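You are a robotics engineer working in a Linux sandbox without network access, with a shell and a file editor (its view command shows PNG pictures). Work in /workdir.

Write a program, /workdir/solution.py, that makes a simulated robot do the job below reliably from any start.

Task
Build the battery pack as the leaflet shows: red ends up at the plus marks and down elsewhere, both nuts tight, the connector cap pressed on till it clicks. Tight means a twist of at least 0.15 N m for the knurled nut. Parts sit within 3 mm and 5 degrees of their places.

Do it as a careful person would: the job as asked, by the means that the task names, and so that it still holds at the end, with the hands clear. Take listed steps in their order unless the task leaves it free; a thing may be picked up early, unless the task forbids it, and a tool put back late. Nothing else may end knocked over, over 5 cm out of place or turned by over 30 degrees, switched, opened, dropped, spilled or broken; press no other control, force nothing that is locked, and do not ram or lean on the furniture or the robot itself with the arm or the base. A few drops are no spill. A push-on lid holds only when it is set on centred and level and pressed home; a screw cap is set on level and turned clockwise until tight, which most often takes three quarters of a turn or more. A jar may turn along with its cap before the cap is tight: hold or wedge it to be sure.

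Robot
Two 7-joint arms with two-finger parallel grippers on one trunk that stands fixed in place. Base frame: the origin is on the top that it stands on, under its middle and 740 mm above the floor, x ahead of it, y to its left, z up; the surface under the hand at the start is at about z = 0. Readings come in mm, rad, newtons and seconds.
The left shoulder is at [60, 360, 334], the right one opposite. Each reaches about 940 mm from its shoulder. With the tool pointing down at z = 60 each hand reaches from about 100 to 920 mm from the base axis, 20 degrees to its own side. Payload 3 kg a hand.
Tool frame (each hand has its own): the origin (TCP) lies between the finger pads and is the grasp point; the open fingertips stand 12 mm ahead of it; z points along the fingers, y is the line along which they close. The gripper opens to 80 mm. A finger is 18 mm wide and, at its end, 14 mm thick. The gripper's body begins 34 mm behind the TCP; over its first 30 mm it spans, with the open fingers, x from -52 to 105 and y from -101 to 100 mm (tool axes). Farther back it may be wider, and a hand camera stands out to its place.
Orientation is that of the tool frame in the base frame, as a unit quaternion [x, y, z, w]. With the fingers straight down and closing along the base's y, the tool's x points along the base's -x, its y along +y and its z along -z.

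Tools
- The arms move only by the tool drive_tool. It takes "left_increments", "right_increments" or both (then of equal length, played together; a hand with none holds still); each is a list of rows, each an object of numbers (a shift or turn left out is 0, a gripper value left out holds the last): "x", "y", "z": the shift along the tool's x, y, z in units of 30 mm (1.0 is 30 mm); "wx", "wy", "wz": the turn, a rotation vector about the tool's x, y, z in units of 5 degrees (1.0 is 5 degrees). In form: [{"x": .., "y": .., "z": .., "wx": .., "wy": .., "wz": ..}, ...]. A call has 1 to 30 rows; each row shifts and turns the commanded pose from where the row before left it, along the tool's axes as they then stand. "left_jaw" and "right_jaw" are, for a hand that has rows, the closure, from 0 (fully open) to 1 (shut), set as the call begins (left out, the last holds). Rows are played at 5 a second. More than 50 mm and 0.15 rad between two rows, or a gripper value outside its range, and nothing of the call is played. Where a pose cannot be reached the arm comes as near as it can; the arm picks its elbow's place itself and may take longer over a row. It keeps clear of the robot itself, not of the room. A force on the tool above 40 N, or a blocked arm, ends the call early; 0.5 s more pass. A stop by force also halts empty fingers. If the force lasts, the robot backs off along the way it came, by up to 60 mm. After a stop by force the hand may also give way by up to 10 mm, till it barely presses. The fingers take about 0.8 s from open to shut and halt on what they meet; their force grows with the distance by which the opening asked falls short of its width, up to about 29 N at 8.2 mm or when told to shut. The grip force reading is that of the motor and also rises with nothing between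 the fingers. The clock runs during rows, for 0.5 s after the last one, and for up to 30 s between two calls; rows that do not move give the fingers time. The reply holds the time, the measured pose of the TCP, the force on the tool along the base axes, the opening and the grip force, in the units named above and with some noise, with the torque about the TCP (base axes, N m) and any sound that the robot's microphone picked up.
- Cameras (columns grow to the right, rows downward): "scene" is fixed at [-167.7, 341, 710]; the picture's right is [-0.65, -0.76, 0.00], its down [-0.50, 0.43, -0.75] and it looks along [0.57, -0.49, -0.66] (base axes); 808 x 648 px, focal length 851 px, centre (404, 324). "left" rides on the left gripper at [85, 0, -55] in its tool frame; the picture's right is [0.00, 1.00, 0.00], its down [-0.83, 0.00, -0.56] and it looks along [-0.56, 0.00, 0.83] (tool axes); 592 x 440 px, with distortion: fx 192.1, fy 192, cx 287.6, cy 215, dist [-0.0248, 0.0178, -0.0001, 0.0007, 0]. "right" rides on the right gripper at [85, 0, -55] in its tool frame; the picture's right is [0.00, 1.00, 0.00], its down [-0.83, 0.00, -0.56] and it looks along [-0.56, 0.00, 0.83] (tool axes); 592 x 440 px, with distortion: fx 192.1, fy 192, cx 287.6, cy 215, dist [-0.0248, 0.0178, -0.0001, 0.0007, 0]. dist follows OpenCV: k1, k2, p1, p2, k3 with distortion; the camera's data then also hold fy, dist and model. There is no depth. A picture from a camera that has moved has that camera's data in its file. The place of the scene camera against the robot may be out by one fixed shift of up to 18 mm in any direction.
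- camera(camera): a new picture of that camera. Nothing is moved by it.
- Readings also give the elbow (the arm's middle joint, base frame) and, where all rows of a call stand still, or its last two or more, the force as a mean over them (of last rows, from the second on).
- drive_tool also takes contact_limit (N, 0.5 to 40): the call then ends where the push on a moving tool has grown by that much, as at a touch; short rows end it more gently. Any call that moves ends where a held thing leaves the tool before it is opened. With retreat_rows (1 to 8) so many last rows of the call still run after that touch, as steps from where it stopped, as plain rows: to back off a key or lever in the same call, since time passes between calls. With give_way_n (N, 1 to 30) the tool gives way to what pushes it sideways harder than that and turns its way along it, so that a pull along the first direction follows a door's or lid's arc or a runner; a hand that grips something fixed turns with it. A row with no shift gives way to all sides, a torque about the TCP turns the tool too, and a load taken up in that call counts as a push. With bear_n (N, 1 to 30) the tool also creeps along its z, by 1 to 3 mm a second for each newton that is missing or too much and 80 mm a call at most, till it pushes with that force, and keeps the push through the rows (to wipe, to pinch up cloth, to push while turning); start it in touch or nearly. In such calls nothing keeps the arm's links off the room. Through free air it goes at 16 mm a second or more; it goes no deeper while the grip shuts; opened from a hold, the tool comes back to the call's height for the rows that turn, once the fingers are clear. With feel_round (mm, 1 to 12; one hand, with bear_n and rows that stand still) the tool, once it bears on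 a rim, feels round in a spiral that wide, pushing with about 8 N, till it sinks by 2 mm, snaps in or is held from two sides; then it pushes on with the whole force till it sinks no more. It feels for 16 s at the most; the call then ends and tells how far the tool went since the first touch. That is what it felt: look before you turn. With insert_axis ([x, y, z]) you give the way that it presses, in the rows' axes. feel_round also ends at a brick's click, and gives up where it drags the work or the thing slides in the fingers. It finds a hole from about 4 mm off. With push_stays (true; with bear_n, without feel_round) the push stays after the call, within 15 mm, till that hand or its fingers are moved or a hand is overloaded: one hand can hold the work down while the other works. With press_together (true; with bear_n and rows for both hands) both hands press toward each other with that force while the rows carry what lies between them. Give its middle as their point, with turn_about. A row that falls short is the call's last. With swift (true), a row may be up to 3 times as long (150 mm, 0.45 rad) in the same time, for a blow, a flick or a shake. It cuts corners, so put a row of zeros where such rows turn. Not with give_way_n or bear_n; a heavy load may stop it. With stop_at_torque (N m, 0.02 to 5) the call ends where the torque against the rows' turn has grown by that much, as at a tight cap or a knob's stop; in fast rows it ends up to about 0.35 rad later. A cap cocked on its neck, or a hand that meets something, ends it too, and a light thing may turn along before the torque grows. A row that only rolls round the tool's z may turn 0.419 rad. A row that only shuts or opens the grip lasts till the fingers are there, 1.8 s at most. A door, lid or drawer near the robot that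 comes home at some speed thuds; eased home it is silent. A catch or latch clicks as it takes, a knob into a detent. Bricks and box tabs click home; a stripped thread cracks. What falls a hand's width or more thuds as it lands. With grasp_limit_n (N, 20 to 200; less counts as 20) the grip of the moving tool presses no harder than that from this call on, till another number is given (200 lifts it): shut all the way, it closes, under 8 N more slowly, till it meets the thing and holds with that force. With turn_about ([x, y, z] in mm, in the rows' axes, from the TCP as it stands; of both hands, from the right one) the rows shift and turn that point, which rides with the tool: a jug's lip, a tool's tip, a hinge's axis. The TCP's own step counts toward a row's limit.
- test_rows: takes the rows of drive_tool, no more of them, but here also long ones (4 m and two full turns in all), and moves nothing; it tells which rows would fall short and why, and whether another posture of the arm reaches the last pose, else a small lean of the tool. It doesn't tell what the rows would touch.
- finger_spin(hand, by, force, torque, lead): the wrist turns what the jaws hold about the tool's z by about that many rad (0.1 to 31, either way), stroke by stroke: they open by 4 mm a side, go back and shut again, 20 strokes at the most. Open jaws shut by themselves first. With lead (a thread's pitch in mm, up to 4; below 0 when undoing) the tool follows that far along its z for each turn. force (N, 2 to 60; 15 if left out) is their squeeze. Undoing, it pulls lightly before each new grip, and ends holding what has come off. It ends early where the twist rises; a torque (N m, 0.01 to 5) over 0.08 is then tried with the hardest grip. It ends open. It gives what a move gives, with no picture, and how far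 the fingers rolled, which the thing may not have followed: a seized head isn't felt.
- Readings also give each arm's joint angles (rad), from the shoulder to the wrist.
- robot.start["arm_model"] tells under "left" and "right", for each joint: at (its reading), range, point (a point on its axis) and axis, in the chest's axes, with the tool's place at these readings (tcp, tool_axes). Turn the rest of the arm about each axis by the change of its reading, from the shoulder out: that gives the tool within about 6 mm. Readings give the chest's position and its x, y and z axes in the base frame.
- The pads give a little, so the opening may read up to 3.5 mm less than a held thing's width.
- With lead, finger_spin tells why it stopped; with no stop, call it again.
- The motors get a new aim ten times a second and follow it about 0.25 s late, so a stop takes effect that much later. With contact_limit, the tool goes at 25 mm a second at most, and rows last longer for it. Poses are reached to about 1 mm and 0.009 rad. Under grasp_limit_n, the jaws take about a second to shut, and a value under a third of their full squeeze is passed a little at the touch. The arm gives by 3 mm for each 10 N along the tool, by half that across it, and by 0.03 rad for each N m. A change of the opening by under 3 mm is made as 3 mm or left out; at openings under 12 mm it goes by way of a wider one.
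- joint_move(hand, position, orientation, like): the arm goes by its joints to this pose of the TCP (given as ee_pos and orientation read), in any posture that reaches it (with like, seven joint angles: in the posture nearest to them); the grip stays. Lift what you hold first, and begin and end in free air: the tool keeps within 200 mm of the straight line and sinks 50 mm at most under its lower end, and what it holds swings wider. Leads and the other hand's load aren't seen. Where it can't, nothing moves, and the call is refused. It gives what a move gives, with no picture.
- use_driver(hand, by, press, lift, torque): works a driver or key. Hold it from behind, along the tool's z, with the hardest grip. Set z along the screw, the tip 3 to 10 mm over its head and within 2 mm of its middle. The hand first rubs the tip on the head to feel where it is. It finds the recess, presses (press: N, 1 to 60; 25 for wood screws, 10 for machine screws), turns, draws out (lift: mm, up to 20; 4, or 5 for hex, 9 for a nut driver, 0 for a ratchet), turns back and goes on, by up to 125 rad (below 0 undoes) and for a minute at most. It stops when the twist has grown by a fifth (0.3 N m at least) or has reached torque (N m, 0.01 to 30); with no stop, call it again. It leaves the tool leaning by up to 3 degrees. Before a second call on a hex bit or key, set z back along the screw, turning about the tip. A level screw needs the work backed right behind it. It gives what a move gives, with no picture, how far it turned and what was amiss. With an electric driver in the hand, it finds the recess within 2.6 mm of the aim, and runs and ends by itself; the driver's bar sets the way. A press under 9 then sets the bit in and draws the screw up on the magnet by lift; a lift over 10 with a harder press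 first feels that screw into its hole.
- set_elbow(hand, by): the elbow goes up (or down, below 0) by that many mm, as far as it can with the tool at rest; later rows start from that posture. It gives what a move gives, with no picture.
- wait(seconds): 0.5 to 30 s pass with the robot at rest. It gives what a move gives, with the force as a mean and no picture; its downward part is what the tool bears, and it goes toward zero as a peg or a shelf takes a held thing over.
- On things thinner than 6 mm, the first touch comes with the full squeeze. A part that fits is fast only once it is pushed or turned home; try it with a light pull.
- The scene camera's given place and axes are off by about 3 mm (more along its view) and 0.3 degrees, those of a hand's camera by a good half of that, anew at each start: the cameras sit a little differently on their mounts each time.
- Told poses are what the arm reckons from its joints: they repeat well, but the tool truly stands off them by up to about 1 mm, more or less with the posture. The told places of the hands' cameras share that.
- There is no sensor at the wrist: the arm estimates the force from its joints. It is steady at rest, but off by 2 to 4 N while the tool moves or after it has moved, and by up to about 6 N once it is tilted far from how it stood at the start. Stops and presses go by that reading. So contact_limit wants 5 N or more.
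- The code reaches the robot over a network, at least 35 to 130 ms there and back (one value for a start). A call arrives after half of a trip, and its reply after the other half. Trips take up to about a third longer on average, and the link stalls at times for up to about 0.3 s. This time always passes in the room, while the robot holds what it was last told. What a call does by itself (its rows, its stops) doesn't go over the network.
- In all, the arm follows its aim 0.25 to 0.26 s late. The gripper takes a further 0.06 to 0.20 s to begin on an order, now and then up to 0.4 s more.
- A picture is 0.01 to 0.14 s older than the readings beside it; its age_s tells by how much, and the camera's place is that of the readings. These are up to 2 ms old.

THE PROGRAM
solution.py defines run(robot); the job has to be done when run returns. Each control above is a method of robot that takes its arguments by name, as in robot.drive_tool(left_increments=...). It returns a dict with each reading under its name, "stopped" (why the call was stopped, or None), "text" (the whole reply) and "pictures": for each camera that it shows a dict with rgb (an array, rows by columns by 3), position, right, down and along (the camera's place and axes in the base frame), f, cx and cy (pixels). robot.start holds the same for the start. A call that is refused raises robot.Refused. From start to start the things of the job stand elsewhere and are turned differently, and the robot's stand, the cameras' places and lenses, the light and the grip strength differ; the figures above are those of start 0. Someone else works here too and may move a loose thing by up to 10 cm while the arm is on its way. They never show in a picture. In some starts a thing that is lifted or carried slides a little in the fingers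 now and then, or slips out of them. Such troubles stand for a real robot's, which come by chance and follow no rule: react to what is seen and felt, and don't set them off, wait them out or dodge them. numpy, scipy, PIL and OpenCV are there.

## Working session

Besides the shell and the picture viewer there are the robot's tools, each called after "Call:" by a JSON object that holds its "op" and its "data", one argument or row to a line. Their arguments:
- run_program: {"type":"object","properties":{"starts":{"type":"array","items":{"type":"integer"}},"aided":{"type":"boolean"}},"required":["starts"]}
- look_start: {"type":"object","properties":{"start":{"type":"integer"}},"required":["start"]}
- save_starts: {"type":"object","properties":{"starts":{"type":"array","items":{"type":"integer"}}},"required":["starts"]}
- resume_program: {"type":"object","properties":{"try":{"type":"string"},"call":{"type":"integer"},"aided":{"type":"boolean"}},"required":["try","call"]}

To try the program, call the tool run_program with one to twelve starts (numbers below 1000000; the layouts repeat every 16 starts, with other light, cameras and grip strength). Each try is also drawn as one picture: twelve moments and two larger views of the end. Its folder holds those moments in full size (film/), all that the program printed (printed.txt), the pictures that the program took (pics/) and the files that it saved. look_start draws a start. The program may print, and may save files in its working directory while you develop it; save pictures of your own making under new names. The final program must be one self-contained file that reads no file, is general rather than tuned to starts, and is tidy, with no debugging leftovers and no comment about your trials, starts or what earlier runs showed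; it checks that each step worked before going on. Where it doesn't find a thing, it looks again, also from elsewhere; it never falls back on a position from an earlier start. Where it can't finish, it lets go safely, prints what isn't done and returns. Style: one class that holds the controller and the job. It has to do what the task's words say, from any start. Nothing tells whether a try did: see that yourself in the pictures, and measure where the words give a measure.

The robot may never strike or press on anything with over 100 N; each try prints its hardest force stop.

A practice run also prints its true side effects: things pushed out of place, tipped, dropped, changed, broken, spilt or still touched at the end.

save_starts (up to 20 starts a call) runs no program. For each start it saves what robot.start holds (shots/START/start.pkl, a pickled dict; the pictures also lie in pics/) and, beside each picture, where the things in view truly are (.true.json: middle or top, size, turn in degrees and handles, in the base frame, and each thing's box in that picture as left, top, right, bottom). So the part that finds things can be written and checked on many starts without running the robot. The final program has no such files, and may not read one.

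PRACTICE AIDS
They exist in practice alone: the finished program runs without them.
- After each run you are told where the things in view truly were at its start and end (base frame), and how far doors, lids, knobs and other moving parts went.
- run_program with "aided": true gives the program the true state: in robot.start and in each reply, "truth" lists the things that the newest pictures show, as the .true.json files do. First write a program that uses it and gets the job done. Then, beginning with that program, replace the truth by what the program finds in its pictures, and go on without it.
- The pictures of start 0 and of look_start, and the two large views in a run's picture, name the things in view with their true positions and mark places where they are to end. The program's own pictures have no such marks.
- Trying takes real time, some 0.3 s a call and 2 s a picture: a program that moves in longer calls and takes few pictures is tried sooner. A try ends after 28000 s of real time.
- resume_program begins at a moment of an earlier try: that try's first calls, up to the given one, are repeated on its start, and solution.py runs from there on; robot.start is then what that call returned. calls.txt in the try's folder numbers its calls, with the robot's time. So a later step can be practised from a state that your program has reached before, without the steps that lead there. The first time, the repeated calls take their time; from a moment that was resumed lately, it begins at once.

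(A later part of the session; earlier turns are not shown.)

```bash
cd /workdir; cat src/d_planning.py
```

```text
# ---------------------------------------------------------------- the arms

def arm_model(start, hand):
    model = start['arm_model'][hand]
    chest = np.array(start['chest position'])
    low, high = np.array(model['range']).T
    return SimpleNamespace(at=np.array(model['at']), low=low, high=high, axes=np.array(model['axis']),
                           points=model['point'] + chest, side=-np.sign(model['axis'][0][2]),
                           tool=pose(model['tcp'] + chest, np.array(model['tool_axes']).T))


def forward(arm, joints):
    """For rows of joint angles: the tool's poses, and a point on and the direction of each joint's axis."""
    frame = np.tile(np.eye(4), (len(joints), 1, 1))
    points, axes = [], []
    for angles, axis, point in zip((joints - arm.at).T, arm.axes, arm.points):
        points.append(frame[:, :3, :3] @ point + frame[:, :3, 3])
        axes.append(frame[:, :3, :3] @ axis)
        step = np.tile(np.eye(4), (len(joints), 1, 1))
        step[:, :3, :3] = Rotation.from_rotvec(angles[:, None] * unit(axis)).as_matrix()
        step[:, :3, 3] = point - step[:, :3, :3] @ point
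        frame = frame @ step
    return frame @ arm.tool, np.stack(points, 1), np.stack(axes, 1)


def heading(tools):
    """How far the tool is turned about the vertical from DOWN, its lean aside."""
    return np.arctan2(-tools[..., 1, 0] - tools[..., 0, 1], tools[..., 1, 1] - tools[..., 0, 0])


def bearing(arm, tools):
    """The direction of the wrist as seen from the shoulder."""
    wrist = tools[..., :3, 3] - 200 * tools[..., :3, 2] - arm.points[0]
    return np.arctan2(wrist[..., 1], wrist[..., 0])


def wrapped(angle, middle=0):
    return (angle - middle + np.pi) % (2 * np.pi) + middle - np.pi


def inverse(arm, tools):
    """Joint angles for each pose with the elbow up, whether they reach it, and where elbow and wrist then are."""
    joints = np.tile([0, .2, 0, 2.2, 0, .8, 0], (len(tools), 1))
    joints[:, 0] = -arm.side * bearing(arm, tools)
    joints[:, 6] = wrapped(arm.side * (heading(tools) - bearing(arm, tools)), (arm.low[6] + arm.high[6]) / 2)
    low, high = arm.low + .08, arm.high - .08
    ease = np.tile([1, 1, .4, 1, 1, 1, 1], (len(tools), 1))
    for _ in range(18):
        reached, points, axes = forward(arm, joints)
        error = np.c_[(tools - reached)[:, :3, 3] / 300,
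                      Rotation.from_matrix(tools[:, :3, :3] @ reached[:, :3, :3].mT).as_rotvec()]
        rates = np.concatenate([np.cross(axes, reached[:, None, :3, 3] - points) / 300, axes], 2)
        weights = ease * np.where((joints <= low) | (joints >= high), .1, 1)
        rates *= weights[..., None]
        step = weights * (rates @ np.linalg.solve(rates.mT @ rates + 5e-4 * np.eye(6), error[..., None]))[..., 0]
        joints = np.clip(joints + step / np.maximum(1, 2 * np.abs(step).max(1, keepdims=True)), low, high)
    return joints, np.linalg.norm(error, axis=1) < .003, points[:, 3], points[:, 5]


# ---------------------------------------------------------------- room for the hand

MARGINS = (1, 3, 6, 11)
CRAMPED = np.array([np.inf, 4, 1.5, .5, 0])  # the cost of a pose by how many of the margins it keeps
WRIST_POINTS = np.array([(58, 0, -25), (-58, 0, -25), (0, 58, -25), (0, -58, -25), (0, 0, -65)])


def grid_index(points):
    index = np.clip(points[..., :2] - AREA[0] + .5, 0, AREA[1] - AREA[0] - 1).astype(int)
    return index[..., 0], index[..., 1]


def relief(mat, things, clutter):
    """Maps of the height of the floor and of what stands on it, the latter also grown by each of the margins."""
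    spots = ground(1)
    heights = np.zeros(spots.shape[:2], np.float32)
    np.maximum.at(heights, grid_index(clutter), clutter[:, 2] + np.where(clutter[:, 2] > 80, 80, 1))
    heights = cv2.dilate(heights, np.ones((3, 3)))
    floor = np.zeros_like(heights)
    for thing in (mat, thing_at('holders', mat.pose), *things):
        back = np.linalg.inv(thing.pose)
        for solid in SHAPES[thing.kind].solids:
            window = tuple(slice(i.min(), i.max() + 1) for i in grid_index(carry(thing.pose, solid.corners)))
            enter, leave = crossing(solid.planes, carry(back, spots[window] + 999 * UP), -back[:3, 2])
            layer = floor if thing is mat else heights
            layer[window] = np.maximum(layer[window], (999 - enter) * (enter < leave))
    rods = [(x, y, 4, BASE_TOP + 63.5) for x, y, _ in carry(mat.pose, np.c_[RODS, (0, 0)])]
    for x, y, radius, top in rods + [(*post, 999) for post in POSTS]:
        disc = cv2.circle(np.zeros_like(heights), (round(y - AREA[0, 1]), round(x - AREA[0, 0])), radius, top, -1)
        heights = np.maximum(heights, disc)
    grown = [cv2.dilate(heights, cv2.getStructuringElement(cv2.MORPH_ELLIPSE, (2 * m + 1,) * 2)) for m in MARGINS]
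    floor = cv2.dilate(floor, np.ones((3, 3))) + .7
    return SimpleNamespace(floor=floor, heights=heights, grown=[
        np.maximum(floor, (layer + .6 * (margin - 1)) * (layer > 0)) for layer, margin in zip(grown, MARGINS)])


def room(terrain, points):
    """For each set of points, how many of the margins it keeps."""
    index = grid_index(points)
    return sum((points[..., 2] > layer[index]).all(-1) for layer in terrain.grown)


def hand_points(tools, width, load=np.zeros((0, 3))):
    """Points on the hand and its load at each pose; those of the hand's body are set a little low, for safety."""
    points = np.vstack([HAND_POINTS, finger_points(width, -1), finger_points(width, 1), load])
    points = points @ tools[:, :3, :3].mT + tools[:, None, :3, 3]
    points[:, :len(HAND_POINTS), 2] -= np.minimum(2.5, np.linalg.norm(HAND_POINTS[:, :2], axis=1) / 12)
    return points


def effort(arm, terrain, tools, width):
    """How cramped the hand and how strained the arm would be at each pose; infinite where it can't be."""
    cost = CRAMPED[room(terrain, hand_points(tools, width))]
    free = np.isfinite(cost)
    if free.any():
        joints, reached, elbow, wrist = inverse(arm, tools[free])
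        to_limit = np.minimum(joints - arm.low, arm.high - joints)
        to_mast = np.linalg.norm(np.linspace(elbow, wrist, 6)[..., :2], axis=-1).min(0)
        strain = 6 * np.maximum(0, .4 - to_limit).sum(1) + .5 * np.abs(joints[:, 2]) + np.maximum(0, 170 - to_mast) / 15
        cost[free] += np.where(reached, strain + CRAMPED[room(terrain, wrist[:, None] + WRIST_POINTS)], np.inf)
    return cost


def cheapest(costs, count=None):
    order = np.argsort(costs)[:count]
    return order[np.isfinite(costs[order])]


# ---------------------------------------------------------------- paths

def between(start, end, turning, count):
    """Poses from after the start to the end, turning about the vertical by the given angle on the way."""
    ends = Rotation.from_matrix([start[:3, :3], turn('z', -np.degrees(turning)) @ end[:3, :3]])
    lean = (ends[0].inv() * ends[1]).as_rotvec()
    return [pose(start[:3, 3] + share * (end - start)[:3, 3],
                 turn('z', share * np.degrees(turning)) @ (ends[0] * Rotation.from_rotvec(share * lean)).as_matrix())
            for share in np.arange(1, count + 1) / count]


def subdivided(path, shift, angle):
    """The path with more poses put in, so that no step shifts or turns by more than is given."""
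    poses = [path[0]]
    for start, end in zip(path, path[1:]):
        turned = Rotation.from_matrix(start[:3, :3].T @ end[:3, :3]).magnitude()
        count = int(max(np.linalg.norm((end - start)[:3, 3]) / shift, turned / angle) + .999)
        poses += between(start, end, 0, count)
    return poses


def rows_along(path):
    """The increments of drive_tool that lead from the path's first pose through the others."""
    rows = []
    for start, end in zip(path, path[1:]):
        step = np.linalg.inv(start) @ end
        values = np.r_[step[:3, 3] / 30, Rotation.from_matrix(step[:3, :3]).as_rotvec(degrees=True) / 5]
        rows.append(dict(zip(('x', 'y', 'z', 'wx', 'wy', 'wz'), values.tolist())))
    return rows


def routes(arm, terrain, start, roll, end, width, load, hub):
    """Paths that rise, cross over everything and sink to the end: straight, then by way of the hub.

    The wrist's roll at the start tells which way round the hand has to turn.
    """
    end_roll = inverse(arm, end[None])[0][0, 6]
    turning = wrapped(heading(end) - heading(start),
                      arm.side * (end_roll - roll) + bearing(arm, end) - bearing(arm, start))
    midway = pose(hub, turn('z', np.degrees(heading(start) + turning / 2)) @ DOWN)
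    for stops, turns in (([start, end], [1]), ([start, midway, end], [.5, .5]),
                         ([start, pose(hub, start[:3, :3]), pose(hub, end[:3, :3]), end], [0, 1, 0])):
        for clear in (122, 160):
            def raised(tool):
                return shifted(tool, UP * max(0, clear - hand_points(tool[None], width, load)[0, :, 2].min()))
            path = [raised(start)]
            for first, second, share in zip(stops, stops[1:], turns):
                count = 1 + int(abs(share * turning))
                path += map(raised, between(raised(first), raised(second), share * turning, count))
            if room(terrain, hand_points(np.array(subdivided(path, 20, .15)), width, load)).min() >= 2:
                yield [*path, end]
                break


def viewpoints(point, distances, tilts):
    """Poses of the tool that point at a point from all round, and the yaw and the distance of each."""
    table = lattice(range(-180, 180, 15), tilts, distances)
    axes = turn('zy', table[:, :2]) @ DOWN
    return (np.array([pose(point - distance * a[:, 2], a) for a, distance in zip(axes, table[:, 2])]),
            table[:, 0], table[:, 2])


# ---------------------------------------------------------------- grips

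def holding(along, travel, tilts=(0,), aslant=(0,), short=0, drop=0):
    """How a kind of part is handled.

    along, aslant: how far up its axis the TCP goes to fit it and to turn it.
    travel: how far it sinks after it meets the pack. tilts: of the tool, at which it can be fitted.
    short: by how many degrees a turn may fall short. drop: how far over its seat it is let go.
    """
    return SimpleNamespace(along=along, travel=travel, tilts=tilts, aslant=aslant, short=short, drop=drop)


HOLDS = {'cell': holding(34.5, 10, aslant=(26, 14, 2), drop=11),
         'sleeve': holding(16.5, 63, aslant=(12,), short=8),
         'collar': holding(3.5, 34),
         'bridge': holding(11.5, 5, tilts=(0, -15, 15), short=25),
         'cover': holding(3, 14),
         'nut': holding(7, 4, short=15, drop=4.5),
         'cap': holding(7.5, 7, tilts=(30, 35, 40, 45), short=15)}
SPINS = {'bridge': range(0, 360, 90), 'collar': (0, 180), 'cover': (0, 180), 'cap': (0, 180)}
GAPE, RELEASE = 12, 7  # how much wider than a part the jaws open to take it and to let it go
HOVER = 22
FINGERTIPS = lattice((-9, 9), (0,), (12,))


def spins_of(kind):
    return SPINS.get(kind, range(0, 360, 15))


def lifted(local, up, bottom):
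    """The tool's pose in a part's frame, moved along up until the fingertips are clear of the level bottom."""
    return shifted(local, up * max(0, bottom + 1.3 - (carry(local, FINGERTIPS) @ up).min()))


def hover_over(tool):
    """The pose from which the tool comes down to a grip: as nearly over it as keeps the part between the fingers."""
    return shifted(tool, HOVER * unit(UP - tool[2, 1] * tool[:3, 1]))


def grip_frames(part, goal, purpose):
    """Frames within the part whose z is to point up next: in the goal's stance, or as it stands for a shift."""
    for flip in (0, 180) if part.kind == 'sleeve' and purpose != 'shift' else (180 * (goal[2, 2] < 0),):
        axes = turn('x', flip)
        up = part.pose[2, :3] @ axes
        if part.kind in ROUND:
            axes = axes @ turn('z', np.degrees(np.arctan2(up[1], up[0])))
            up = part.pose[2, :3] @ axes
        if purpose == 'shift':
            axes = axes @ swing(UP, np.sign(up) * (np.abs(up) == np.abs(up).max()))
        yield pose(axes=axes)


def grip_points(part, purpose, corners, across, over):
    """Where in its grip frame the TCP may go on a part, and a cost for each."""
    hold, length = HOLDS[part.kind], np.ptp(corners @ across)
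    if purpose == 'turn' and part.kind != 'bridge':
        return [(height * (-1 if over else 1) * UP, rank) for rank, height in enumerate(hold.aslant)]
    height = hold.along if purpose == 'fit' or part.kind == 'bridge' else max(0, corners[:, 2].max() - 6)
    offsets = (0,) if length < 50 else (0, -18, 18) if purpose == 'fit' else np.linspace(-1, 1, 5) * (length / 2 - 11)
    return [(height * UP + offset * across, abs(offset) / 15) for offset in offsets]


def grips(part, goal, purpose):
    """Ways to take a part, to 'fit' it, to 'turn' it toward its goal's stance or to 'shift' it as it stands.

    Each has the tool's pose, the part's pose in the tool, the part's own directions that are up when it is let go
    and once it has settled, the width between the jaws, their opening beforehand and a cost.
    """
    kind, hold, fitting = part.kind, HOLDS[part.kind], purpose == 'fit'
    found = []
    for frame in grip_frames(part, goal, purpose):
        placed = part.pose @ frame
        up_now = placed[2, :3]
        corners = carry(np.linalg.inv(frame), SHAPES[kind].corners)
        by_knob = kind == 'bridge' and frame[2, 2] > .5
        gripped = SHAPES[kind].solids[1].corners if by_knob else corners
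        over = purpose == 'turn' and up_now[2] < -.5  # it takes two turns
        spins = spins_of(kind) if fitting or (abs(frame[2, 2]) > .5 and kind != 'cap') else range(0, 360, 90)
        askew = len(spins) == 4 and (purpose == 'shift' or (by_knob and not fitting))
        for spin, tilt, short in product(spins, hold.tilts if fitting else range(-150, 151, 5),
                                         {0, hold.short * (purpose == 'turn')}):
            axes = turn('zy', (spin, tilt)) @ DOWN
            across, closing = turn('z', spin).T[:2]
            stance = across * np.sign(tilt) if over else UP
            up = Rotation.from_rotvec(short * np.sign(tilt) * closing, degrees=True).apply(stance)
            slants = np.degrees(np.arccos(np.clip(-axes[:, 2] @ np.c_[up_now, up], -1, 1)))
            width = np.ptp(gripped @ closing)
            if slants.max() > 63 or abs(closing @ up_now) > (.2 if kind in ROUND else .5) or width > 66:
                continue
            for (point, cost), skew, back in product(grip_points(part, purpose, corners, across, over),
                                                     range(-40, 41, 8) if askew and tilt % 15 == 0 else (0,),
                                                     (0,) if fitting or part.resting else (0, 4, 8)):
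                local = pose(point - back * axes[:, 2], axes)
                if by_knob:
                    local = lifted(local, UP, SHAPES[kind].solids[0].high)
                elif not (fitting and kind == 'cover' and placed[2, 3] > MAT_TOP + 7):  # on its stand
                    for direction in (up_now, up):
                        local = lifted(local, direction, (corners @ direction).min())
                span = np.ptp(gripped @ turn('z', skew) @ closing)
                cost += (slants ** 2).sum() / 1500 + (abs(skew) + short) / 8 + back / 4 + 5 * abs(closing @ up_now)
                found += [SimpleNamespace(kind=kind, tool=placed @ pose(axes=turn('z', skew)) @ local, width=width,
                                          held=np.linalg.inv(frame @ local), up=frame[:3, :3] @ up,
                                          stance=frame[:3, :3] @ stance, opening=round(span + gape),
                                          cost=cost + 2.5 * (gape < GAPE))
                          for gape in (GAPE, GAPE / 2) if span + gape <= 80]
    return found


def settled(grip, place):
    """A part that has been let go at a place, once it has tipped over its lowest corner and come to rest."""
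    pivot = min(carry(place, SHAPES[grip.kind].corners), key=lambda corner: corner[2])
    return thing_at(grip.kind, pose(pivot, swing(place[:3, :3] @ grip.stance, UP)) @ shifted(place, -pivot))


def ranked_grips(arm, terrain, options):
    """The grips that the arm can take with their costs, the best first."""
    costs = np.array([grip.cost for grip in options])
    openings = np.array([grip.opening for grip in options])
    for opening in set(openings):
        tools = np.array([grip.tool for grip in options])[openings == opening]
        costs[openings == opening] += effort(arm, terrain, tools, opening)
    return [(costs[index], options[index]) for index in cheapest(costs)]


def seats(kind, goal):
    """The poses that count as the goal, as high over it as the part is let go."""
    flips = (0, 180) if kind == 'sleeve' else (0,)
    return np.array([shifted(goal, HOLDS[kind].drop * UP) @ pose(axes=turn('zx', (spin, flip)))
                     for spin in spins_of(kind) for flip in flips])


def resting_places(terrain, part, up):
    """Poses on level, roomy ground for a part with one of its axes up, and a cost for each."""
    def distance_from(mask):
        return cv2.distanceTransform((~mask).astype(np.uint8), cv2.DIST_L2, 3)

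    on_mat = terrain.floor > MAT_TOP
    spots = ground(20).reshape(-1, 3)
    spots[:, 2] = MAT_TOP * on_mat[grid_index(spots)]
    places = np.array([standing(part.kind, up, yaw, np.zeros(3)) for yaw in range(0, 360, 15)])
    places = np.repeat(places[None], len(spots), 0)
    places[..., :3, 3] += spots[:, None]
    places = places.reshape(-1, 4, 4)
    corners = SHAPES[part.kind].corners
    outline = lattice(*(np.linspace(low, high, 2 + int((high - low) / 15))
                        for low, high in zip(corners.min(0), corners.max(0))))
    under = grid_index(outline @ places[:, :3, :3].mT + places[:, None, :3, 3])
    middle = grid_index(places[:, :3, 3])
    to_mat, to_table = distance_from(on_mat), distance_from(~on_mat)
    to_things = distance_from(terrain.heights > 0)[under].min(1)
    moved = np.linalg.norm((places - part.pose)[:, :2, 3], axis=1)
    costs = (np.maximum(0, 115 - distance_from(terrain.heights > 48)[middle]) / 20
             + np.maximum(0, 40 - to_things) / 8 + moved / 150 + to_mat[middle] / 40
             + np.maximum(0, 240 - places[:, 0, 3]) / 20)
    level = (to_table[under].min(1) > 8) | (to_mat[under].min(1) > 28)
    best = cheapest(np.where(level & (to_things > 12) & (moved > 15) & (to_mat[middle] < 110), costs, np.inf), 900)
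    return places[best], costs[best]


def ranked_targets(arm, terrain, grip, places, costs):
    """The places at which the arm can let go of a part that it holds by the grip, with their costs, the best first."""
    tools = places @ np.linalg.inv(grip.held)
    turning = np.abs(wrapped(heading(tools) - heading(grip.tool)))
    costs = costs + turning / 3 + effort(arm, terrain, tools, grip.width + RELEASE)
    return [(costs[index], places[index]) for index in cheapest(costs)]
```

```bash
cd /workdir; sed -n 1,420p src/e_job.py
```

```text
# ---------------------------------------------------------------- the job

HANDS = ('left', 'right')
READY = [.7, -.3, 0, 2.25, 0, 1.2, -.7]  # joint angles of either arm, high over the mat
AWAY = [.2, -.6, -1.3, 2.2, -.6, 1.1, 0]  # and out at its own side
MIDWAY = np.mean([READY, AWAY], axis=0).tolist()
NUT_TORQUE = .25
MOST_MOVES, MOST_SETBACKS, MOST_COMPUTING_SECONDS = 90, 16, 1200


def leaflet_steps(plus):
    """The leaflet's steps, each a list of places in the base's frame; those of one step are filled in any order."""
    def places(kind, spots, height):
        return [SimpleNamespace(kind=kind, pose=pose((*spot, height)), filled=False, fast=kind not in ('nut', 'cap'))
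                for spot in spots]

    cells = places('cell', WELLS, 11.5)
    for cell, red_up in zip(cells, np.repeat(plus, 2)):
        cell.pose[:3, :3] = turn('x', 0 if red_up else 180)
    return [cells[:4], cells[4:], places('sleeve', RODS, 15), places('collar', [(0, 0)], 39.5),
            places('bridge', POCKETS, 52), places('cover', [(0, 0)], 52.5), places('nut', RODS, 62.5),
            places('cap', [PLUG], -1.5)]


class PackBuilder:
    """Drives one arm at a time, with the other out of the way. A setback is raised as a RuntimeError."""

    def __init__(self, robot):
        self.robot = robot
        self.reply = robot.start
        self.arms = {hand: arm_model(robot.start, hand) for hand in HANDS}
        self.mounts = {hand: pose() for hand in HANDS}
        self.base_seen_by = {}
        self.hand = None
        self.aim = None
        self.held = None
        self.blocked = []
        self.base = self.leaflet = None
        self.steps = []
        self.parts = []
        self.clutter = np.zeros((0, 3))

    # ------------------------------------------------------------ moving

    def reading(self, name):
        return self.reply[f'{self.hand}_{name}']

    def tool(self):
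        return pose(self.reading('ee_pos'), Rotation.from_quat(self.reading('orientation')).as_matrix())

    def play(self, rows, **options):
        self.reply = self.robot.drive_tool(**{f'{self.hand}_increments': rows}, **options)
        if self.held and self.held.kind == 'cap' and 'snap' in self.reply['text']:
            self.steps[-1][0].filled = True
        if self.held and self.reading('width') < self.held.width - 5:
            kind, self.held, self.aim = self.held.kind, None, self.tool()
            raise RuntimeError(f'the {kind} has slipped out of the fingers')

    def drive(self, path, step=45, contact=None):
        """Moves through the poses. With a contact limit it tells whether it has touched something on the way."""
        poses = subdivided([self.aim, *path], step, .14)
        rows = rows_along([*poses, poses[-1]])
        for first in range(0, len(rows), 30):
            self.play(rows[first:first + 30], **({'contact_limit': contact} if contact else {}))
            self.aim = poses[min(first + 30, len(poses) - 1)]
            if self.reply['stopped'] or np.linalg.norm((self.tool() - self.aim)[:3, 3]) > 7:
                self.aim = self.tool()
                if contact:
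                    return True
                raise RuntimeError(f'the {self.hand} arm fell short: {self.reply["stopped"]}')
        return False

    def sink(self, target):
        """Goes gently down to the target, among the things."""
        if self.drive([target], step=5, contact=12):
            raise RuntimeError(f'the {self.hand} hand has met something on its way down')

    def settle(self, target, tolerance=.3):
        """Works off what the tool stands beside the target."""
        for _ in range(5):
            error = np.r_[(target - self.tool())[:3, 3],
                          Rotation.from_matrix(target[:3, :3] @ self.tool()[:3, :3].T).as_rotvec()]
            if np.linalg.norm(error * [1, 1, .5, 50, 50, 50]) < 1.3 * tolerance:
                break
            self.drive([nudged(self.aim, .8 * error)])

    def set_jaws(self, width):
        self.play([{'x': 0.}], **{f'{self.hand}_jaw': float(np.clip(1 - width / 80, 0, 1))})

    def can_drive(self, path):
        try:
            rows = rows_along([self.aim, *path])
            return 'fall short' not in self.robot.test_rows(**{f'{self.hand}_increments': rows})['text']
        except self.robot.Refused:
            return False

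    def paths(self, terrain, target, width, held=None, start=None):
        arm = self.arms[self.hand]
        roll = self.reading('joint angles')[6] if start is None else inverse(arm, start[None])[0][0, 6]
        load = carry(held.held, SHAPES[held.kind].corners) if held else np.zeros((0, 3))
        return routes(arm, terrain, self.aim if start is None else start, roll, target, width, load,
                      self.base.pose[:3, 3] * [0, 1, 0] + (380, 0, 230))

    def travel(self, terrain, target):
        """Goes to the target over everything, if a way there is found."""
        path = next(filter(self.can_drive, self.paths(terrain, target, self.reading('width'), self.held)), None)
        if path:
            self.drive(path)
        return bool(path)

    def assume(self, *postures):
        """Takes the arm by its joints through the postures."""
        for joints in postures:
            target = forward(self.arms[self.hand], np.array([joints]))[0][0]
            self.reply = self.robot.joint_move(hand=self.hand, position=target[:3, 3].tolist(), like=joints,
                                               orientation=Rotation.from_matrix(target[:3, :3]).as_quat().tolist())
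            self.aim = self.tool()

    def withdraw(self):
        """Takes the hand up from the work and back into the ready posture."""
        if not self.travel(self.terrain(), forward(self.arms[self.hand], np.array([READY]))[0][0]):
            raised = shifted(self.aim, UP * max(0, 300 - self.aim[2, 3]))
            upright = pose(raised[:3, 3], turn('z', np.degrees(heading(raised))) @ DOWN)
            way = next(filter(self.can_drive, ([raised], [upright], [shifted(upright, (80, 0, 0))])), None)
            if not way:
                self.reply = self.robot.set_elbow(hand=self.hand, by=-120)
            self.drive(way or [raised])
        self.assume(READY)

    def take_up(self, hand):
        """Makes a hand the working one. Each arm reckons the base's place a little differently."""
        if hand != self.hand:
            self.withdraw()
            self.assume(MIDWAY, AWAY)
            before, self.hand = self.base_seen_by[self.hand], hand
            self.base.pose = self.base_seen_by.get(hand, before) @ np.linalg.inv(before) @ self.base.pose
            self.assume(MIDWAY, READY)

    # ------------------------------------------------------------ what stands where

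    def step_due(self):
        """The open places of the first step that has any."""
        return next(filter(None, ([place for place in step if not place.filled] for step in self.steps)), [])

    def open_places(self):
        return [place for step in self.steps for place in step if not place.filled]

    def place_for(self, part):
        return next(place for place in self.open_places() if place.kind == part.kind)

    def goal(self, place):
        return self.base.pose @ place.pose

    def pack(self, before=None):
        """The base with what is on it, or with all that will be on it when the last part of a kind is due."""
        places = [place for step in self.steps for place in step]
        due = max([i for i, place in enumerate(places) if place.kind == before and not place.filled], default=0)
        return [self.base] + [thing_at(place.kind, self.goal(place))
                              for i, place in enumerate(places) if place.filled or i < due]

    def things(self, but=None):
        return [self.leaflet, *self.pack(), *(part for part in self.parts if part is not but)]

    def terrain(self, things=None):
        return relief(mat_under(self.base), things or self.things(), self.clutter)

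    def terrain_when_due(self, part):
        order = [step[0].kind for step in self.steps]
        later = [p for p in self.parts if order.index(p.kind) > order.index(part.kind)]
        return self.terrain([self.leaflet, *self.pack(part.kind), *later])

    # ------------------------------------------------------------ looking

    def picture(self):
        picture = self.robot.camera(camera=self.hand)['pictures'][self.hand]
        return make_view(picture, self.hand, self.mounts[self.hand], self.tool(), self.reading('width'),
                         self.reply['time'])

    def look(self, point, yaw, distances, tilts, but=None):
        """Pictures of a point, from as near and with the hand turned as nearly to the yaw as can be: one or none."""
        terrain = self.terrain()
        tools, yaws, reaches = viewpoints(point, distances, tilts)
        costs = reaches / 40 + np.abs(wrapped(np.radians(yaws - yaw))) * 3
        costs += effort(self.arms[self.hand], terrain, tools, self.reading('width'))
        costs[room(terrain, hand_points(tools, self.reading('width'))) < len(MARGINS)] = np.inf
        if but:
            eyes = tools[:, :3] @ (85, 0, -55, 1)
            costs += [0 if cost == np.inf or in_sight(eye, point[None], self.things(but))[0] else 4
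                      for eye, cost in zip(eyes, costs)]
        for index in cheapest(costs, 6):
            if self.travel(terrain, tools[index]):
                return [self.picture()]
        return []

    def look_at_base(self, views):
        """Adds views of the empty base from several sides to the hand's views, and calibrates its camera on them."""
        views = [view for view in views if view.hand == self.hand]
        for yaw in (0, -55, -110, 110, 55):
            views += self.look(self.base.pose[:3, 3], yaw, (100, 130), (0,))
        mount = calibrate(self.base, views)
        if agreement(self.base, views[-3:], ())[0] < .3:
            raise RuntimeError('the base is not where it was taken to be')
        self.mounts[self.hand] = self.mounts[self.hand] @ mount
        self.base_seen_by[self.hand] = self.base.pose
        return views

    def begin(self):
        """Finds the base and the leaflet from high up, calibrates both cameras and reads the marks on the base."""
        overviews = []
        for self.hand, side in zip(HANDS, (1, -1)):
            self.aim = self.tool()
            self.drive([shifted(self.aim, UP * max(0, 340 - self.aim[2, 3])),
                        pose((370, 260 * side - 50, 330), turn('y', 25) @ DOWN)])
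            overviews.append(self.picture())
            if side > 0:
                self.assume(MIDWAY, AWAY)
        for y in (-40, 100, -180):
            self.drive([pose((370, y, 330), self.aim[:3, :3])])
            overviews.append(self.picture())
            self.base = find_base(overviews)
            self.leaflet = self.base and find_leaflet(overviews, self.base)
            if self.leaflet:
                break
        else:
            raise RuntimeError('the mat with the base and the leaflet are not in sight')
        views = self.look_at_base(overviews)
        self.take_up(HANDS[0])
        views += self.look_at_base(overviews)
        for yaw in (20, -20, 180):
            plus = plus_columns(self.base, views)
            if plus is not None:
                break
            views += self.look(self.base.pose[:3, 3], yaw, (90,), (-15,))
        else:
            raise RuntimeError('the marks on the base cannot be read')
        self.steps = leaflet_steps(plus)
        return [view for view in views if view.hand == self.hand]

    def missing(self):
        return {kind: sum(place.kind == kind for place in self.open_places())
                - sum(part.kind == kind for part in self.parts) for kind in KINDS}

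    def survey(self, views=(), wide=False):
        """Looks over the whole mat and round it, keeps the parts that are still in place and finds the others."""
        views = list(views)
        self.set_jaws(80)
        sides = (-330, -165, 0, 165, 330) if wide else (-250, -85, 85, 250)
        for row, x in enumerate((-140, 0, 130) if wide else (-100, 70)):
            for y in sides[::(-1) ** row]:
                views += self.look(self.base.pose[:3, 3] * [1, 1, 0] + (x, y, 0), 0, (185, 230), (20,))
        self.find_base_again(views)
        self.leaflet = find_leaflet(views, self.base) or self.leaflet
        mat = mat_under(self.base)
        self.parts = [part for part in self.parts if self.still_there(part, best_views(views, part.pose[:3, 3], 4))]
        old = list(self.parts)
        for margin in (110, 110, 320 if wide else 180):
            if any(self.missing().values()):
                self.parts += find_parts(views, mat, self.leaflet, self.pack() + self.parts, self.missing(), margin)
        self.clutter = find_clutter(views, mat, self.leaflet, self.pack() + self.parts)
        for part in [part for part in self.parts if not any(part is kept for kept in old)]:
            part.views = best_views(views, part.pose[:3, 3], 3)
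            if part.kind in ('nut', 'cap') or not part.resting or abs(part.pose[2, 2]) < .9 or score(part) < .35:
                self.inspect(part)

    def find_base_again(self, views):
        """Follows the base if it has been moved."""
        others = self.pack()[1:]
        if score(refit(self.base, views, RESTING, others)) < .2:
            self.base = find_base(views) or self.base
        self.base = refit(self.base, best_views(views, self.base.pose[:3, 3], 6), RESTING, self.pack()[1:])

    def still_there(self, part, views):
        seen = fit(part, views, RESTING if part.resting else TUMBLED, self.things(part))
        return score(seen) > .3 and np.linalg.norm((seen.pose - part.pose)[:3, 3]) < 2.5

    def inspect(self, part):
        """Looks closely from several sides at how a part lies; it is forgotten if it isn't there."""
        middle, others = part.pose[:3, 3], self.things(part)
        level = np.argmin(np.abs(part.pose[2, :3]) + [0, .5, .2])
        yaw = np.degrees(np.arctan2(part.pose[1, level], part.pose[0, level]))
        views = []
        for aside in (0, 180, 90, -90):
            views += self.look(middle, yaw + aside, (60, 90, 125), (-15, 0) if part.kind == 'cap' else (-15, 0, 20),
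                               but=part)
            if aside:
                seen = identify(part.kind, middle, views + part.views, mat_under(self.base), others)
                turned = cap_turned_to_opening(seen, views, others) if part.kind == 'cap' else seen.pose
                if score(seen) > .3 and turned is not None:
                    break
        part.unclear = turned is None
        part.pose, part.resting = seen.pose if part.unclear else turned, seen.resting
        part.views, part.checked = views or part.views, False
        if score(seen) <= .3:
            self.forget(part)

    def forget(self, part):
        self.parts = [other for other in self.parts if other is not part]

    def find_all(self):
        """Surveys the work until every part that is still to be fitted is found, if need be with the other hand."""
        for attempt in range(3):
            if not any(self.missing().values()):
                return
            if attempt == 2:
                self.take_up(HANDS[self.hand == HANDS[0]])
            self.survey(self.search_pack(.33) if attempt else (), wide=attempt > 0)

    # ------------------------------------------------------------ planning

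    def plans(self, hand, terrain, part, place, purpose):
        """Grips with the pose at which the part is then let go, and their costs, the better grips first."""
        arm, goal, spots, dead_ends = self.arms[hand], self.goal(place), {}, 0
        later = None if purpose == 'fit' else self.terrain_when_due(part)
        ranked = ranked_grips(arm, terrain, grips(part, goal, purpose))
        for grip_cost, grip in islice((r for r in ranked if all(apart(r[1].tool, b) > 12 for b in self.blocked)), 30):
            if purpose == 'fit':
                targets = ranked_targets(arm, terrain, grip, seats(part.kind, goal), 0)[:2]
            else:
                key = tuple(grip.up.round(2))
                spots[key] = spots.get(key) or resting_places(terrain, part, grip.up)
                tried = ranked_targets(arm, terrain, grip, *spots[key])[:60:6]
                targets = list(islice((t for t in tried if self.leads_on(settled(grip, t[1]), place, later)), 2))
                dead_ends += 0 if targets else len(tried)
            for cost, target in targets:
                yield grip_cost + cost, grip, target
            if dead_ends > 40:
                return

    def leads_on(self, part, place, terrain):
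        """Whether a part that lies so can be fitted, or else turned further."""
        goal = self.goal(place)
        upright = part.pose[2, 2] * goal[2, 2] > .9 or (part.kind == 'sleeve' and part.pose[2, 2] < -.9)
        if upright:
            return any(next(self.plans(hand, terrain, part, place, 'fit'), (np.inf,))[0] < 7 for hand in HANDS)
        return self.ease_of(grips(part, goal, 'turn'), terrain) < 10

    def ease_of(self, options, terrain):
        """The cost of the best of the grips for either arm."""
        return min((cost for arm in self.arms.values() for cost, _ in ranked_grips(arm, terrain, options)),
                   default=np.inf)

    def try_to(self, purpose, part, place):
        """Carries a part to its place or to a better spot by the best plan that the arms can follow, if any."""
        terrain = self.terrain(self.things(part))
        choices = []
        for hand in HANDS:
            plans = self.plans(hand, terrain, part, place, purpose)
            first = next(plans, None)
            if first:
                choices.append((first[0] + 2 * (hand != self.hand), hand, chain([first], islice(plans, 14))))
        for _, hand, plans in sorted(choices):
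            self.take_up(hand)
            for _, grip, target in plans:
                path = self.whole_way(terrain, part, grip, target, purpose == 'fit')
                if path:
                    taken = self.pick(part, grip, path)
                    if taken and purpose == 'fit':
                        self.fit_in(place, target)
                    elif taken:
                        self.put_down(target)
                    return True
        return False

    def whole_way(self, terrain, part, grip, target, fitting):
        """The path to over the part, if the arm can also take it from there and bring it to the target."""
        release = target @ np.linalg.inv(grip.held)
        rise = HOLDS[part.kind].travel + 8 if fitting else HOVER
        for path in self.paths(self.terrain(), hover_over(grip.tool), max(grip.opening, self.reading('width'))):
            if self.can_drive([*path, grip.tool]):
                onward = self.paths(terrain, shifted(release, rise * UP), grip.width, grip, start=grip.tool)
                if any(self.can_drive([*path, grip.tool, *rest, release]) for rest in onward):
                    return path
        return None

    def clear_the_way(self):
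        """Moves the parts that could no longer be taken once the pack has grown. Tells whether it has moved one."""
        for part in self.parts:
            if not part.checked:
                place = self.place_for(part)
                part.checked = (not inside(self.base, part.pose[:3, 3] * [1, 1, 0] + 30 * UP, 10) and self.ease_of(
                    grips(part, self.goal(place), 'shift'), self.terrain_when_due(part)) < 5)
                if not part.checked and part.moves < 2 and self.try_to('shift', part, place):
                    return True
        return False

    def work_on(self, step):
        """Fits one part of the step, or else brings one nearer to being fitted."""
        def amiss(part, place):
            return -abs(part.pose[2, 2]) if part.kind == 'sleeve' else -part.pose[2, 2] * place.pose[2, 2]

        pairs = sorted(((part, place) for place in step for part in self.parts if part.kind == place.kind),
                       key=lambda pair: round(amiss(*pair)))
        for purpose, least, most in (('fit', -1, -.85), ('turn', -.95, .5), ('shift', -1, .5), ('turn', .5, 1),
                                     ('shift', .5, 1)):
            for part, place in pairs:
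                allowed = part.moves < 5 if purpose == 'shift' else not part.unclear
                if allowed and least - .01 <= amiss(part, place) <= most + .01 and self.try_to(purpose, part, place):
                    return
        for part, _ in pairs[:1]:
            for other in sorted(self.parts, key=lambda p: np.linalg.norm((p.pose - part.pose)[:3, 3]))[1:4]:
                if other.moves < 1 and self.try_to('shift', other, self.place_for(other)):
                    return
        self.parts = [part for part in self.parts if part.kind != step[0].kind]
        raise RuntimeError(f'no {step[0].kind} can be reached')

    # ------------------------------------------------------------ handling

    def pick(self, part, grip, path):
        """Takes a part after a last look. Tells whether it has; if it lies otherwise than planned for, it hasn't."""
        if not part.resting and self.reply['time'] > part.views[0].time + 150:  # what leans may creep
            self.inspect(part)
            return False
        self.drive(path[:-1])
        self.set_jaws(grip.opening)
        views = [self.picture()]
        for other in self.parts:
            if vanished(views[0], other, self.things(other)):
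                raise RuntimeError(f'a {other.kind} is no longer where it was')
```

```bash
cd /workdir; sed -n 421,900p src/e_job.py
```

```text
        self.sink(path[-1])
        views.append(self.picture())
        seen = (refit(part, views, RESTING, self.things(part)) if part.resting
                else refit(part, views + part.views, TUMBLED, self.things(part)))
        if score(seen) < .25:
            raise RuntimeError(f'the {part.kind} is no longer where it was')
        found = shifted(seen.pose, max(0, -clearance(seen, mat_under(self.base))) * UP)
        tool, part.pose = found @ np.linalg.inv(part.pose) @ grip.tool, found
        if apart(tool, grip.tool) > 5:
            return False
        self.drive([hover_over(tool)])
        self.settle(hover_over(tool), .4)
        self.drive([shifted(self.aim, (tool - hover_over(tool))[:3, 3])], step=5, contact=8)
        if self.tool()[2, 3] > tool[2, 3] + 3:
            self.blocked = [tool, *self.blocked[:3]]
            raise RuntimeError(f'the fingers have met something on the way down to the {part.kind}')
        self.set_jaws(0)
        self.forget(part)
        if not grip.width - 4 < self.reading('width') < grip.opening - 3:
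            self.set_jaws(grip.opening)
            raise RuntimeError(f'the fingers have missed the {part.kind}')
        self.held = grip
        grip.held = shifted(np.eye(4), (np.linalg.inv(self.tool()) @ tool)[:3, 3] * [0, 0, 1]) @ grip.held
        grip.width, grip.moves = min(grip.width, self.reading('width') + 1), part.moves + 1
        self.drive([shifted(self.aim, 20 * UP)], step=10)
        return True

    def bring(self, target):
        """Carries the held part to high over a target and takes a view of it there."""
        release = target @ np.linalg.inv(self.held.held)
        path = next(filter(self.can_drive, self.paths(self.terrain(), shifted(release, UP * HOVER), self.held.width,
                                                      self.held)), None)
        if not path:
            raise RuntimeError(f'no way is found for the {self.held.kind}')
        self.drive(path[:-1])
        return self.look_at_load()

    def look_at_load(self):
        """A view of the held part, by which its pose in the tool is corrected."""
        view, tool = self.picture(), self.tool()
        load = in_fingers(thing_at(self.held.kind, tool @ self.held.held), view, tool, self.pack())
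        self.held.held = np.linalg.inv(tool) @ load.pose
        return view

    def let_go(self):
        """Opens the fingers a little and lifts them off."""
        width, self.held = self.reading('width'), None
        self.set_jaws(width + RELEASE + 1)
        self.drive([hover_over(self.aim)], step=12)

    def put_down(self, target):
        """Sets the held part down and looks at how it has come to rest."""
        grip = self.held
        self.bring(target)
        over = shifted(target @ np.linalg.inv(grip.held), 10 * UP)
        self.sink(over)
        self.settle(over, .6)
        self.drive([shifted(self.aim, -16 * UP)], step=2, contact=5)
        self.let_go()
        expected = settled(grip, target)
        views = [self.picture()]
        part = refit(expected, views, RESTING, self.things())
        part.views, part.moves = views, grip.moves
        self.parts.append(part)
        if part.kind == 'cap' or score(part) < .4 or apart(part.pose, expected.pose) > 8:
            self.inspect(part)

    def fit_in(self, place, target):
        """Lowers the held part into its place, makes it fast and checks that it is there."""
        hold, seat = HOLDS[place.kind], np.linalg.inv(self.base.pose) @ target
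        view, high = self.bring(target), self.aim
        for _ in range(3):
            load = thing_at(place.kind, self.tool() @ self.held.held)
            base = fit(self.base, [view], spread((1, 1, .01), (.02, .02, .5)), [*self.pack()[1:], load])
            release = (base if score(base) > .3 else self.base).pose @ seat @ np.linalg.inv(self.held.held)
            over = shifted(release, (hold.travel + 6) * UP)
            self.sink(over)
            self.settle(over)
            gone_in = self.lower(place, release)
            if self.press_home(place) if place.kind == 'cap' else gone_in:
                break
            self.drive([shifted(self.aim, (high - self.aim)[2, 3] * UP)], step=15)
            view = self.look_at_load()
        else:
            raise RuntimeError(f'the {place.kind} does not go into its place')
        if place.kind == 'nut':
            self.tighten(place)
        else:
            self.let_go()
        if not place.filled:
            self.confirm(place)

    def lower(self, place, release):
        """Lowers the held part, feeling for the way in where it meets a rim. Tells whether it has gone in."""
        def gap():
            return (self.tool() - release)[2, 3]

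        for felt in range(3):
            self.drive([shifted(self.aim, -(gap() + 4 * (place.kind != 'cell')) * UP)], step=4, contact=6)
            if place.filled or gap() < (3 if felt else min(3, HOLDS[place.kind].travel / 3)):
                return True
            if felt < 2:
                self.play([{'x': 0.}], bear_n=6, feel_round=4, insert_axis=(-self.tool()[2, :3]).tolist())
                self.aim = self.tool()
        return False

    def press_home(self, place):
        """Pushes the cap down, harder and harder, until it clicks. Tells whether it has."""
        start = self.aim
        for _ in range(10):
            if self.reading('ft_force')[2] > (12 if place.filled else 28):
                break
            self.drive([shifted(self.aim, -1.5 * UP)], contact=20)
        self.drive([start])
        return place.filled

    def tighten(self, place):
        """Spins the nut down until it is tight, and lifts the fingers off."""
        self.held, start = None, self.tool()
        low = shifted(start, (self.goal(place)[2, 3] + HOLDS['nut'].along + 1.5 - start[2, 3]) * UP)
        for _ in range(6):
            self.reply = self.robot.finger_spin(hand=self.hand, by=31, force=22, lead=.8, torque=NUT_TORQUE)
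            self.aim, stopped = self.tool(), self.reply['stopped'] or ''
            twist = re.search(r'at about ([\d.]+) N m', stopped)
            place.fast = 'torque asked' in stopped or bool(twist and float(twist[1]) >= .9 * NUT_TORQUE)
            if place.fast:
                break
            self.drive([pose(low[:3, 3], self.aim[:3, :3])], step=3, contact=8)
        self.drive([hover_over(self.aim)], step=12)
        if not place.fast:
            raise RuntimeError('the nut has not become tight')

    def confirm(self, place):
        """Counts a place as filled once the part that has just been fitted is seen in it."""
        expected, views = thing_at(place.kind, self.goal(place)), [self.picture()]
        for yaw in (0, 90, None):
            seen = fit(expected, views, spread((1, 1, .02), (.02, .02, .02)), self.pack())
            place.filled = score(seen) > .3 and seen.colour > .55 and apart(seen.pose, expected.pose) < 2
            if place.filled:
                return
            if yaw is not None:
                views += self.look(expected.pose[:3, 3], yaw, (70, 100), (0, -15))
        raise RuntimeError(f'the {place.kind} is not seen in its place')

    def search_pack(self, least):
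        """Looks on the pack for a part that is due but missing, with the least score to go by. Gives the views."""
        views, step = [], self.step_due()
        if step and self.missing()[step[0].kind]:
            self.set_jaws(80)
            for yaw in (0, 90, -90, 180):
                views += self.look(np.mean([self.goal(place)[:3, 3] for place in step], axis=0), yaw, (90, 120), (0,))
            self.find_base_again(views)
            for place in step:
                if self.missing()[place.kind]:
                    self.examine(place, views, least)
        return views

    def examine(self, place, views, least):
        """Finds out whether a lost part has ended up in a place, or loose on top of it."""
        expected = thing_at(place.kind, self.goal(place))
        seen = near_place(expected, views, self.things())
        flipped = fit(thing_at(seen.kind, seen.pose @ pose(axes=turn('x', 180))), views, RESTING, self.things())
        if score(seen) < least or seen.colour < .55:
            return
        if seen.kind == 'cell' and score(flipped) > score(seen):
            seen = flipped
        if place.fast and apart(seen.pose, expected.pose) < 2.8:
            place.filled = True
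        elif seen.kind == 'nut' and np.linalg.norm((seen.pose - expected.pose)[:2, 3]) < 2.5:
            self.tighten_again(place, shifted(expected.pose, (seen.pose - expected.pose)[2, 3] * UP))
        else:
            seen.resting, seen.views = False, views
            self.parts.append(seen)

    def tighten_again(self, place, at):
        """Goes back to a nut that sits on its rod and tightens it."""
        terrain = self.terrain()
        for _, grip in ranked_grips(self.arms[self.hand], terrain, grips(thing_at('nut', at), at, 'fit'))[:8]:
            if self.travel(terrain, hover_over(grip.tool)):
                self.set_jaws(grip.opening)
                self.settle(hover_over(grip.tool))
                self.drive([shifted(self.aim, -HOVER * UP)], step=5, contact=8)
                self.tighten(place)
                return self.confirm(place)

    def set_aside(self):
        """Lifts what the hand still holds and puts it down on free ground."""
        self.drive([shifted(self.aim, max(0, 175 - self.aim[2, 3]) * UP)], step=15)
        grip, terrain = self.held, self.terrain()
        grip.tool = self.tool()
        places, costs = resting_places(terrain, thing_at(grip.kind, grip.tool @ grip.held), grip.up)
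        tips = carry(places[0] @ np.linalg.inv(grip.held), FINGERTIPS)
        bottom = carry(places[0], SHAPES[grip.kind].corners)[:, 2].min()
        places[:, 2, 3] += max(0, bottom + 1.5 - tips[:, 2].min())
        for _, target in ranked_targets(self.arms[self.hand], terrain, grip, places, costs)[:60:6]:
            release = target @ np.linalg.inv(grip.held)
            if any(self.can_drive([*path, release])
                   for path in self.paths(terrain, shifted(release, HOVER * UP), grip.width, grip)):
                return self.put_down(target)
        raise RuntimeError(f'there is no room to put the {grip.kind} down')

    # ------------------------------------------------------------ the whole job

    def recover(self):
        """Frees the hand after a setback and takes stock again, of the pack first."""
        self.aim = self.tool()
        if self.held:
            self.set_aside()
        self.withdraw()
        self.survey(self.search_pack(.45))

    def advance(self, upset):
        """Does the next piece of the job."""
        fresh = not self.steps
        if fresh:
            self.survey(self.begin())
        elif upset:
            self.recover()
        if self.step_due():
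            if fresh or upset or self.missing()[self.step_due()[0].kind]:
                self.find_all()
            if not self.clear_the_way():
                self.work_on(self.step_due())

    def finish(self):
        """Lets go of what may still be held, as low as it can, and takes the hand clear."""
        try:
            self.aim = self.tool()
            if self.held:
                self.drive([shifted(self.aim, -self.aim[2, 3] * UP)], step=4, contact=6)
                self.let_go()
            if self.steps:
                self.withdraw()
        except (RuntimeError, self.robot.Refused) as setback:
            print('Setback:', setback)
        left = [place.kind for place in self.open_places()] if self.steps else list(KINDS)
        print('Not fitted: ' + ', '.join(left) if left else 'The pack is built.')

    def build(self):
        setbacks, upset, deadline = 0, False, time.process_time() + MOST_COMPUTING_SECONDS
        for _ in range(MOST_MOVES):
            try:
                self.advance(upset)
                upset = False
            except (RuntimeError, self.robot.Refused) as setback:
                print('Setback:', setback)
                setbacks, upset = setbacks + 1, True
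            if setbacks > MOST_SETBACKS or time.process_time() > deadline or (self.steps and not self.open_places()):
                break
        self.finish()


def run(robot):
    PackBuilder(robot).build()
```

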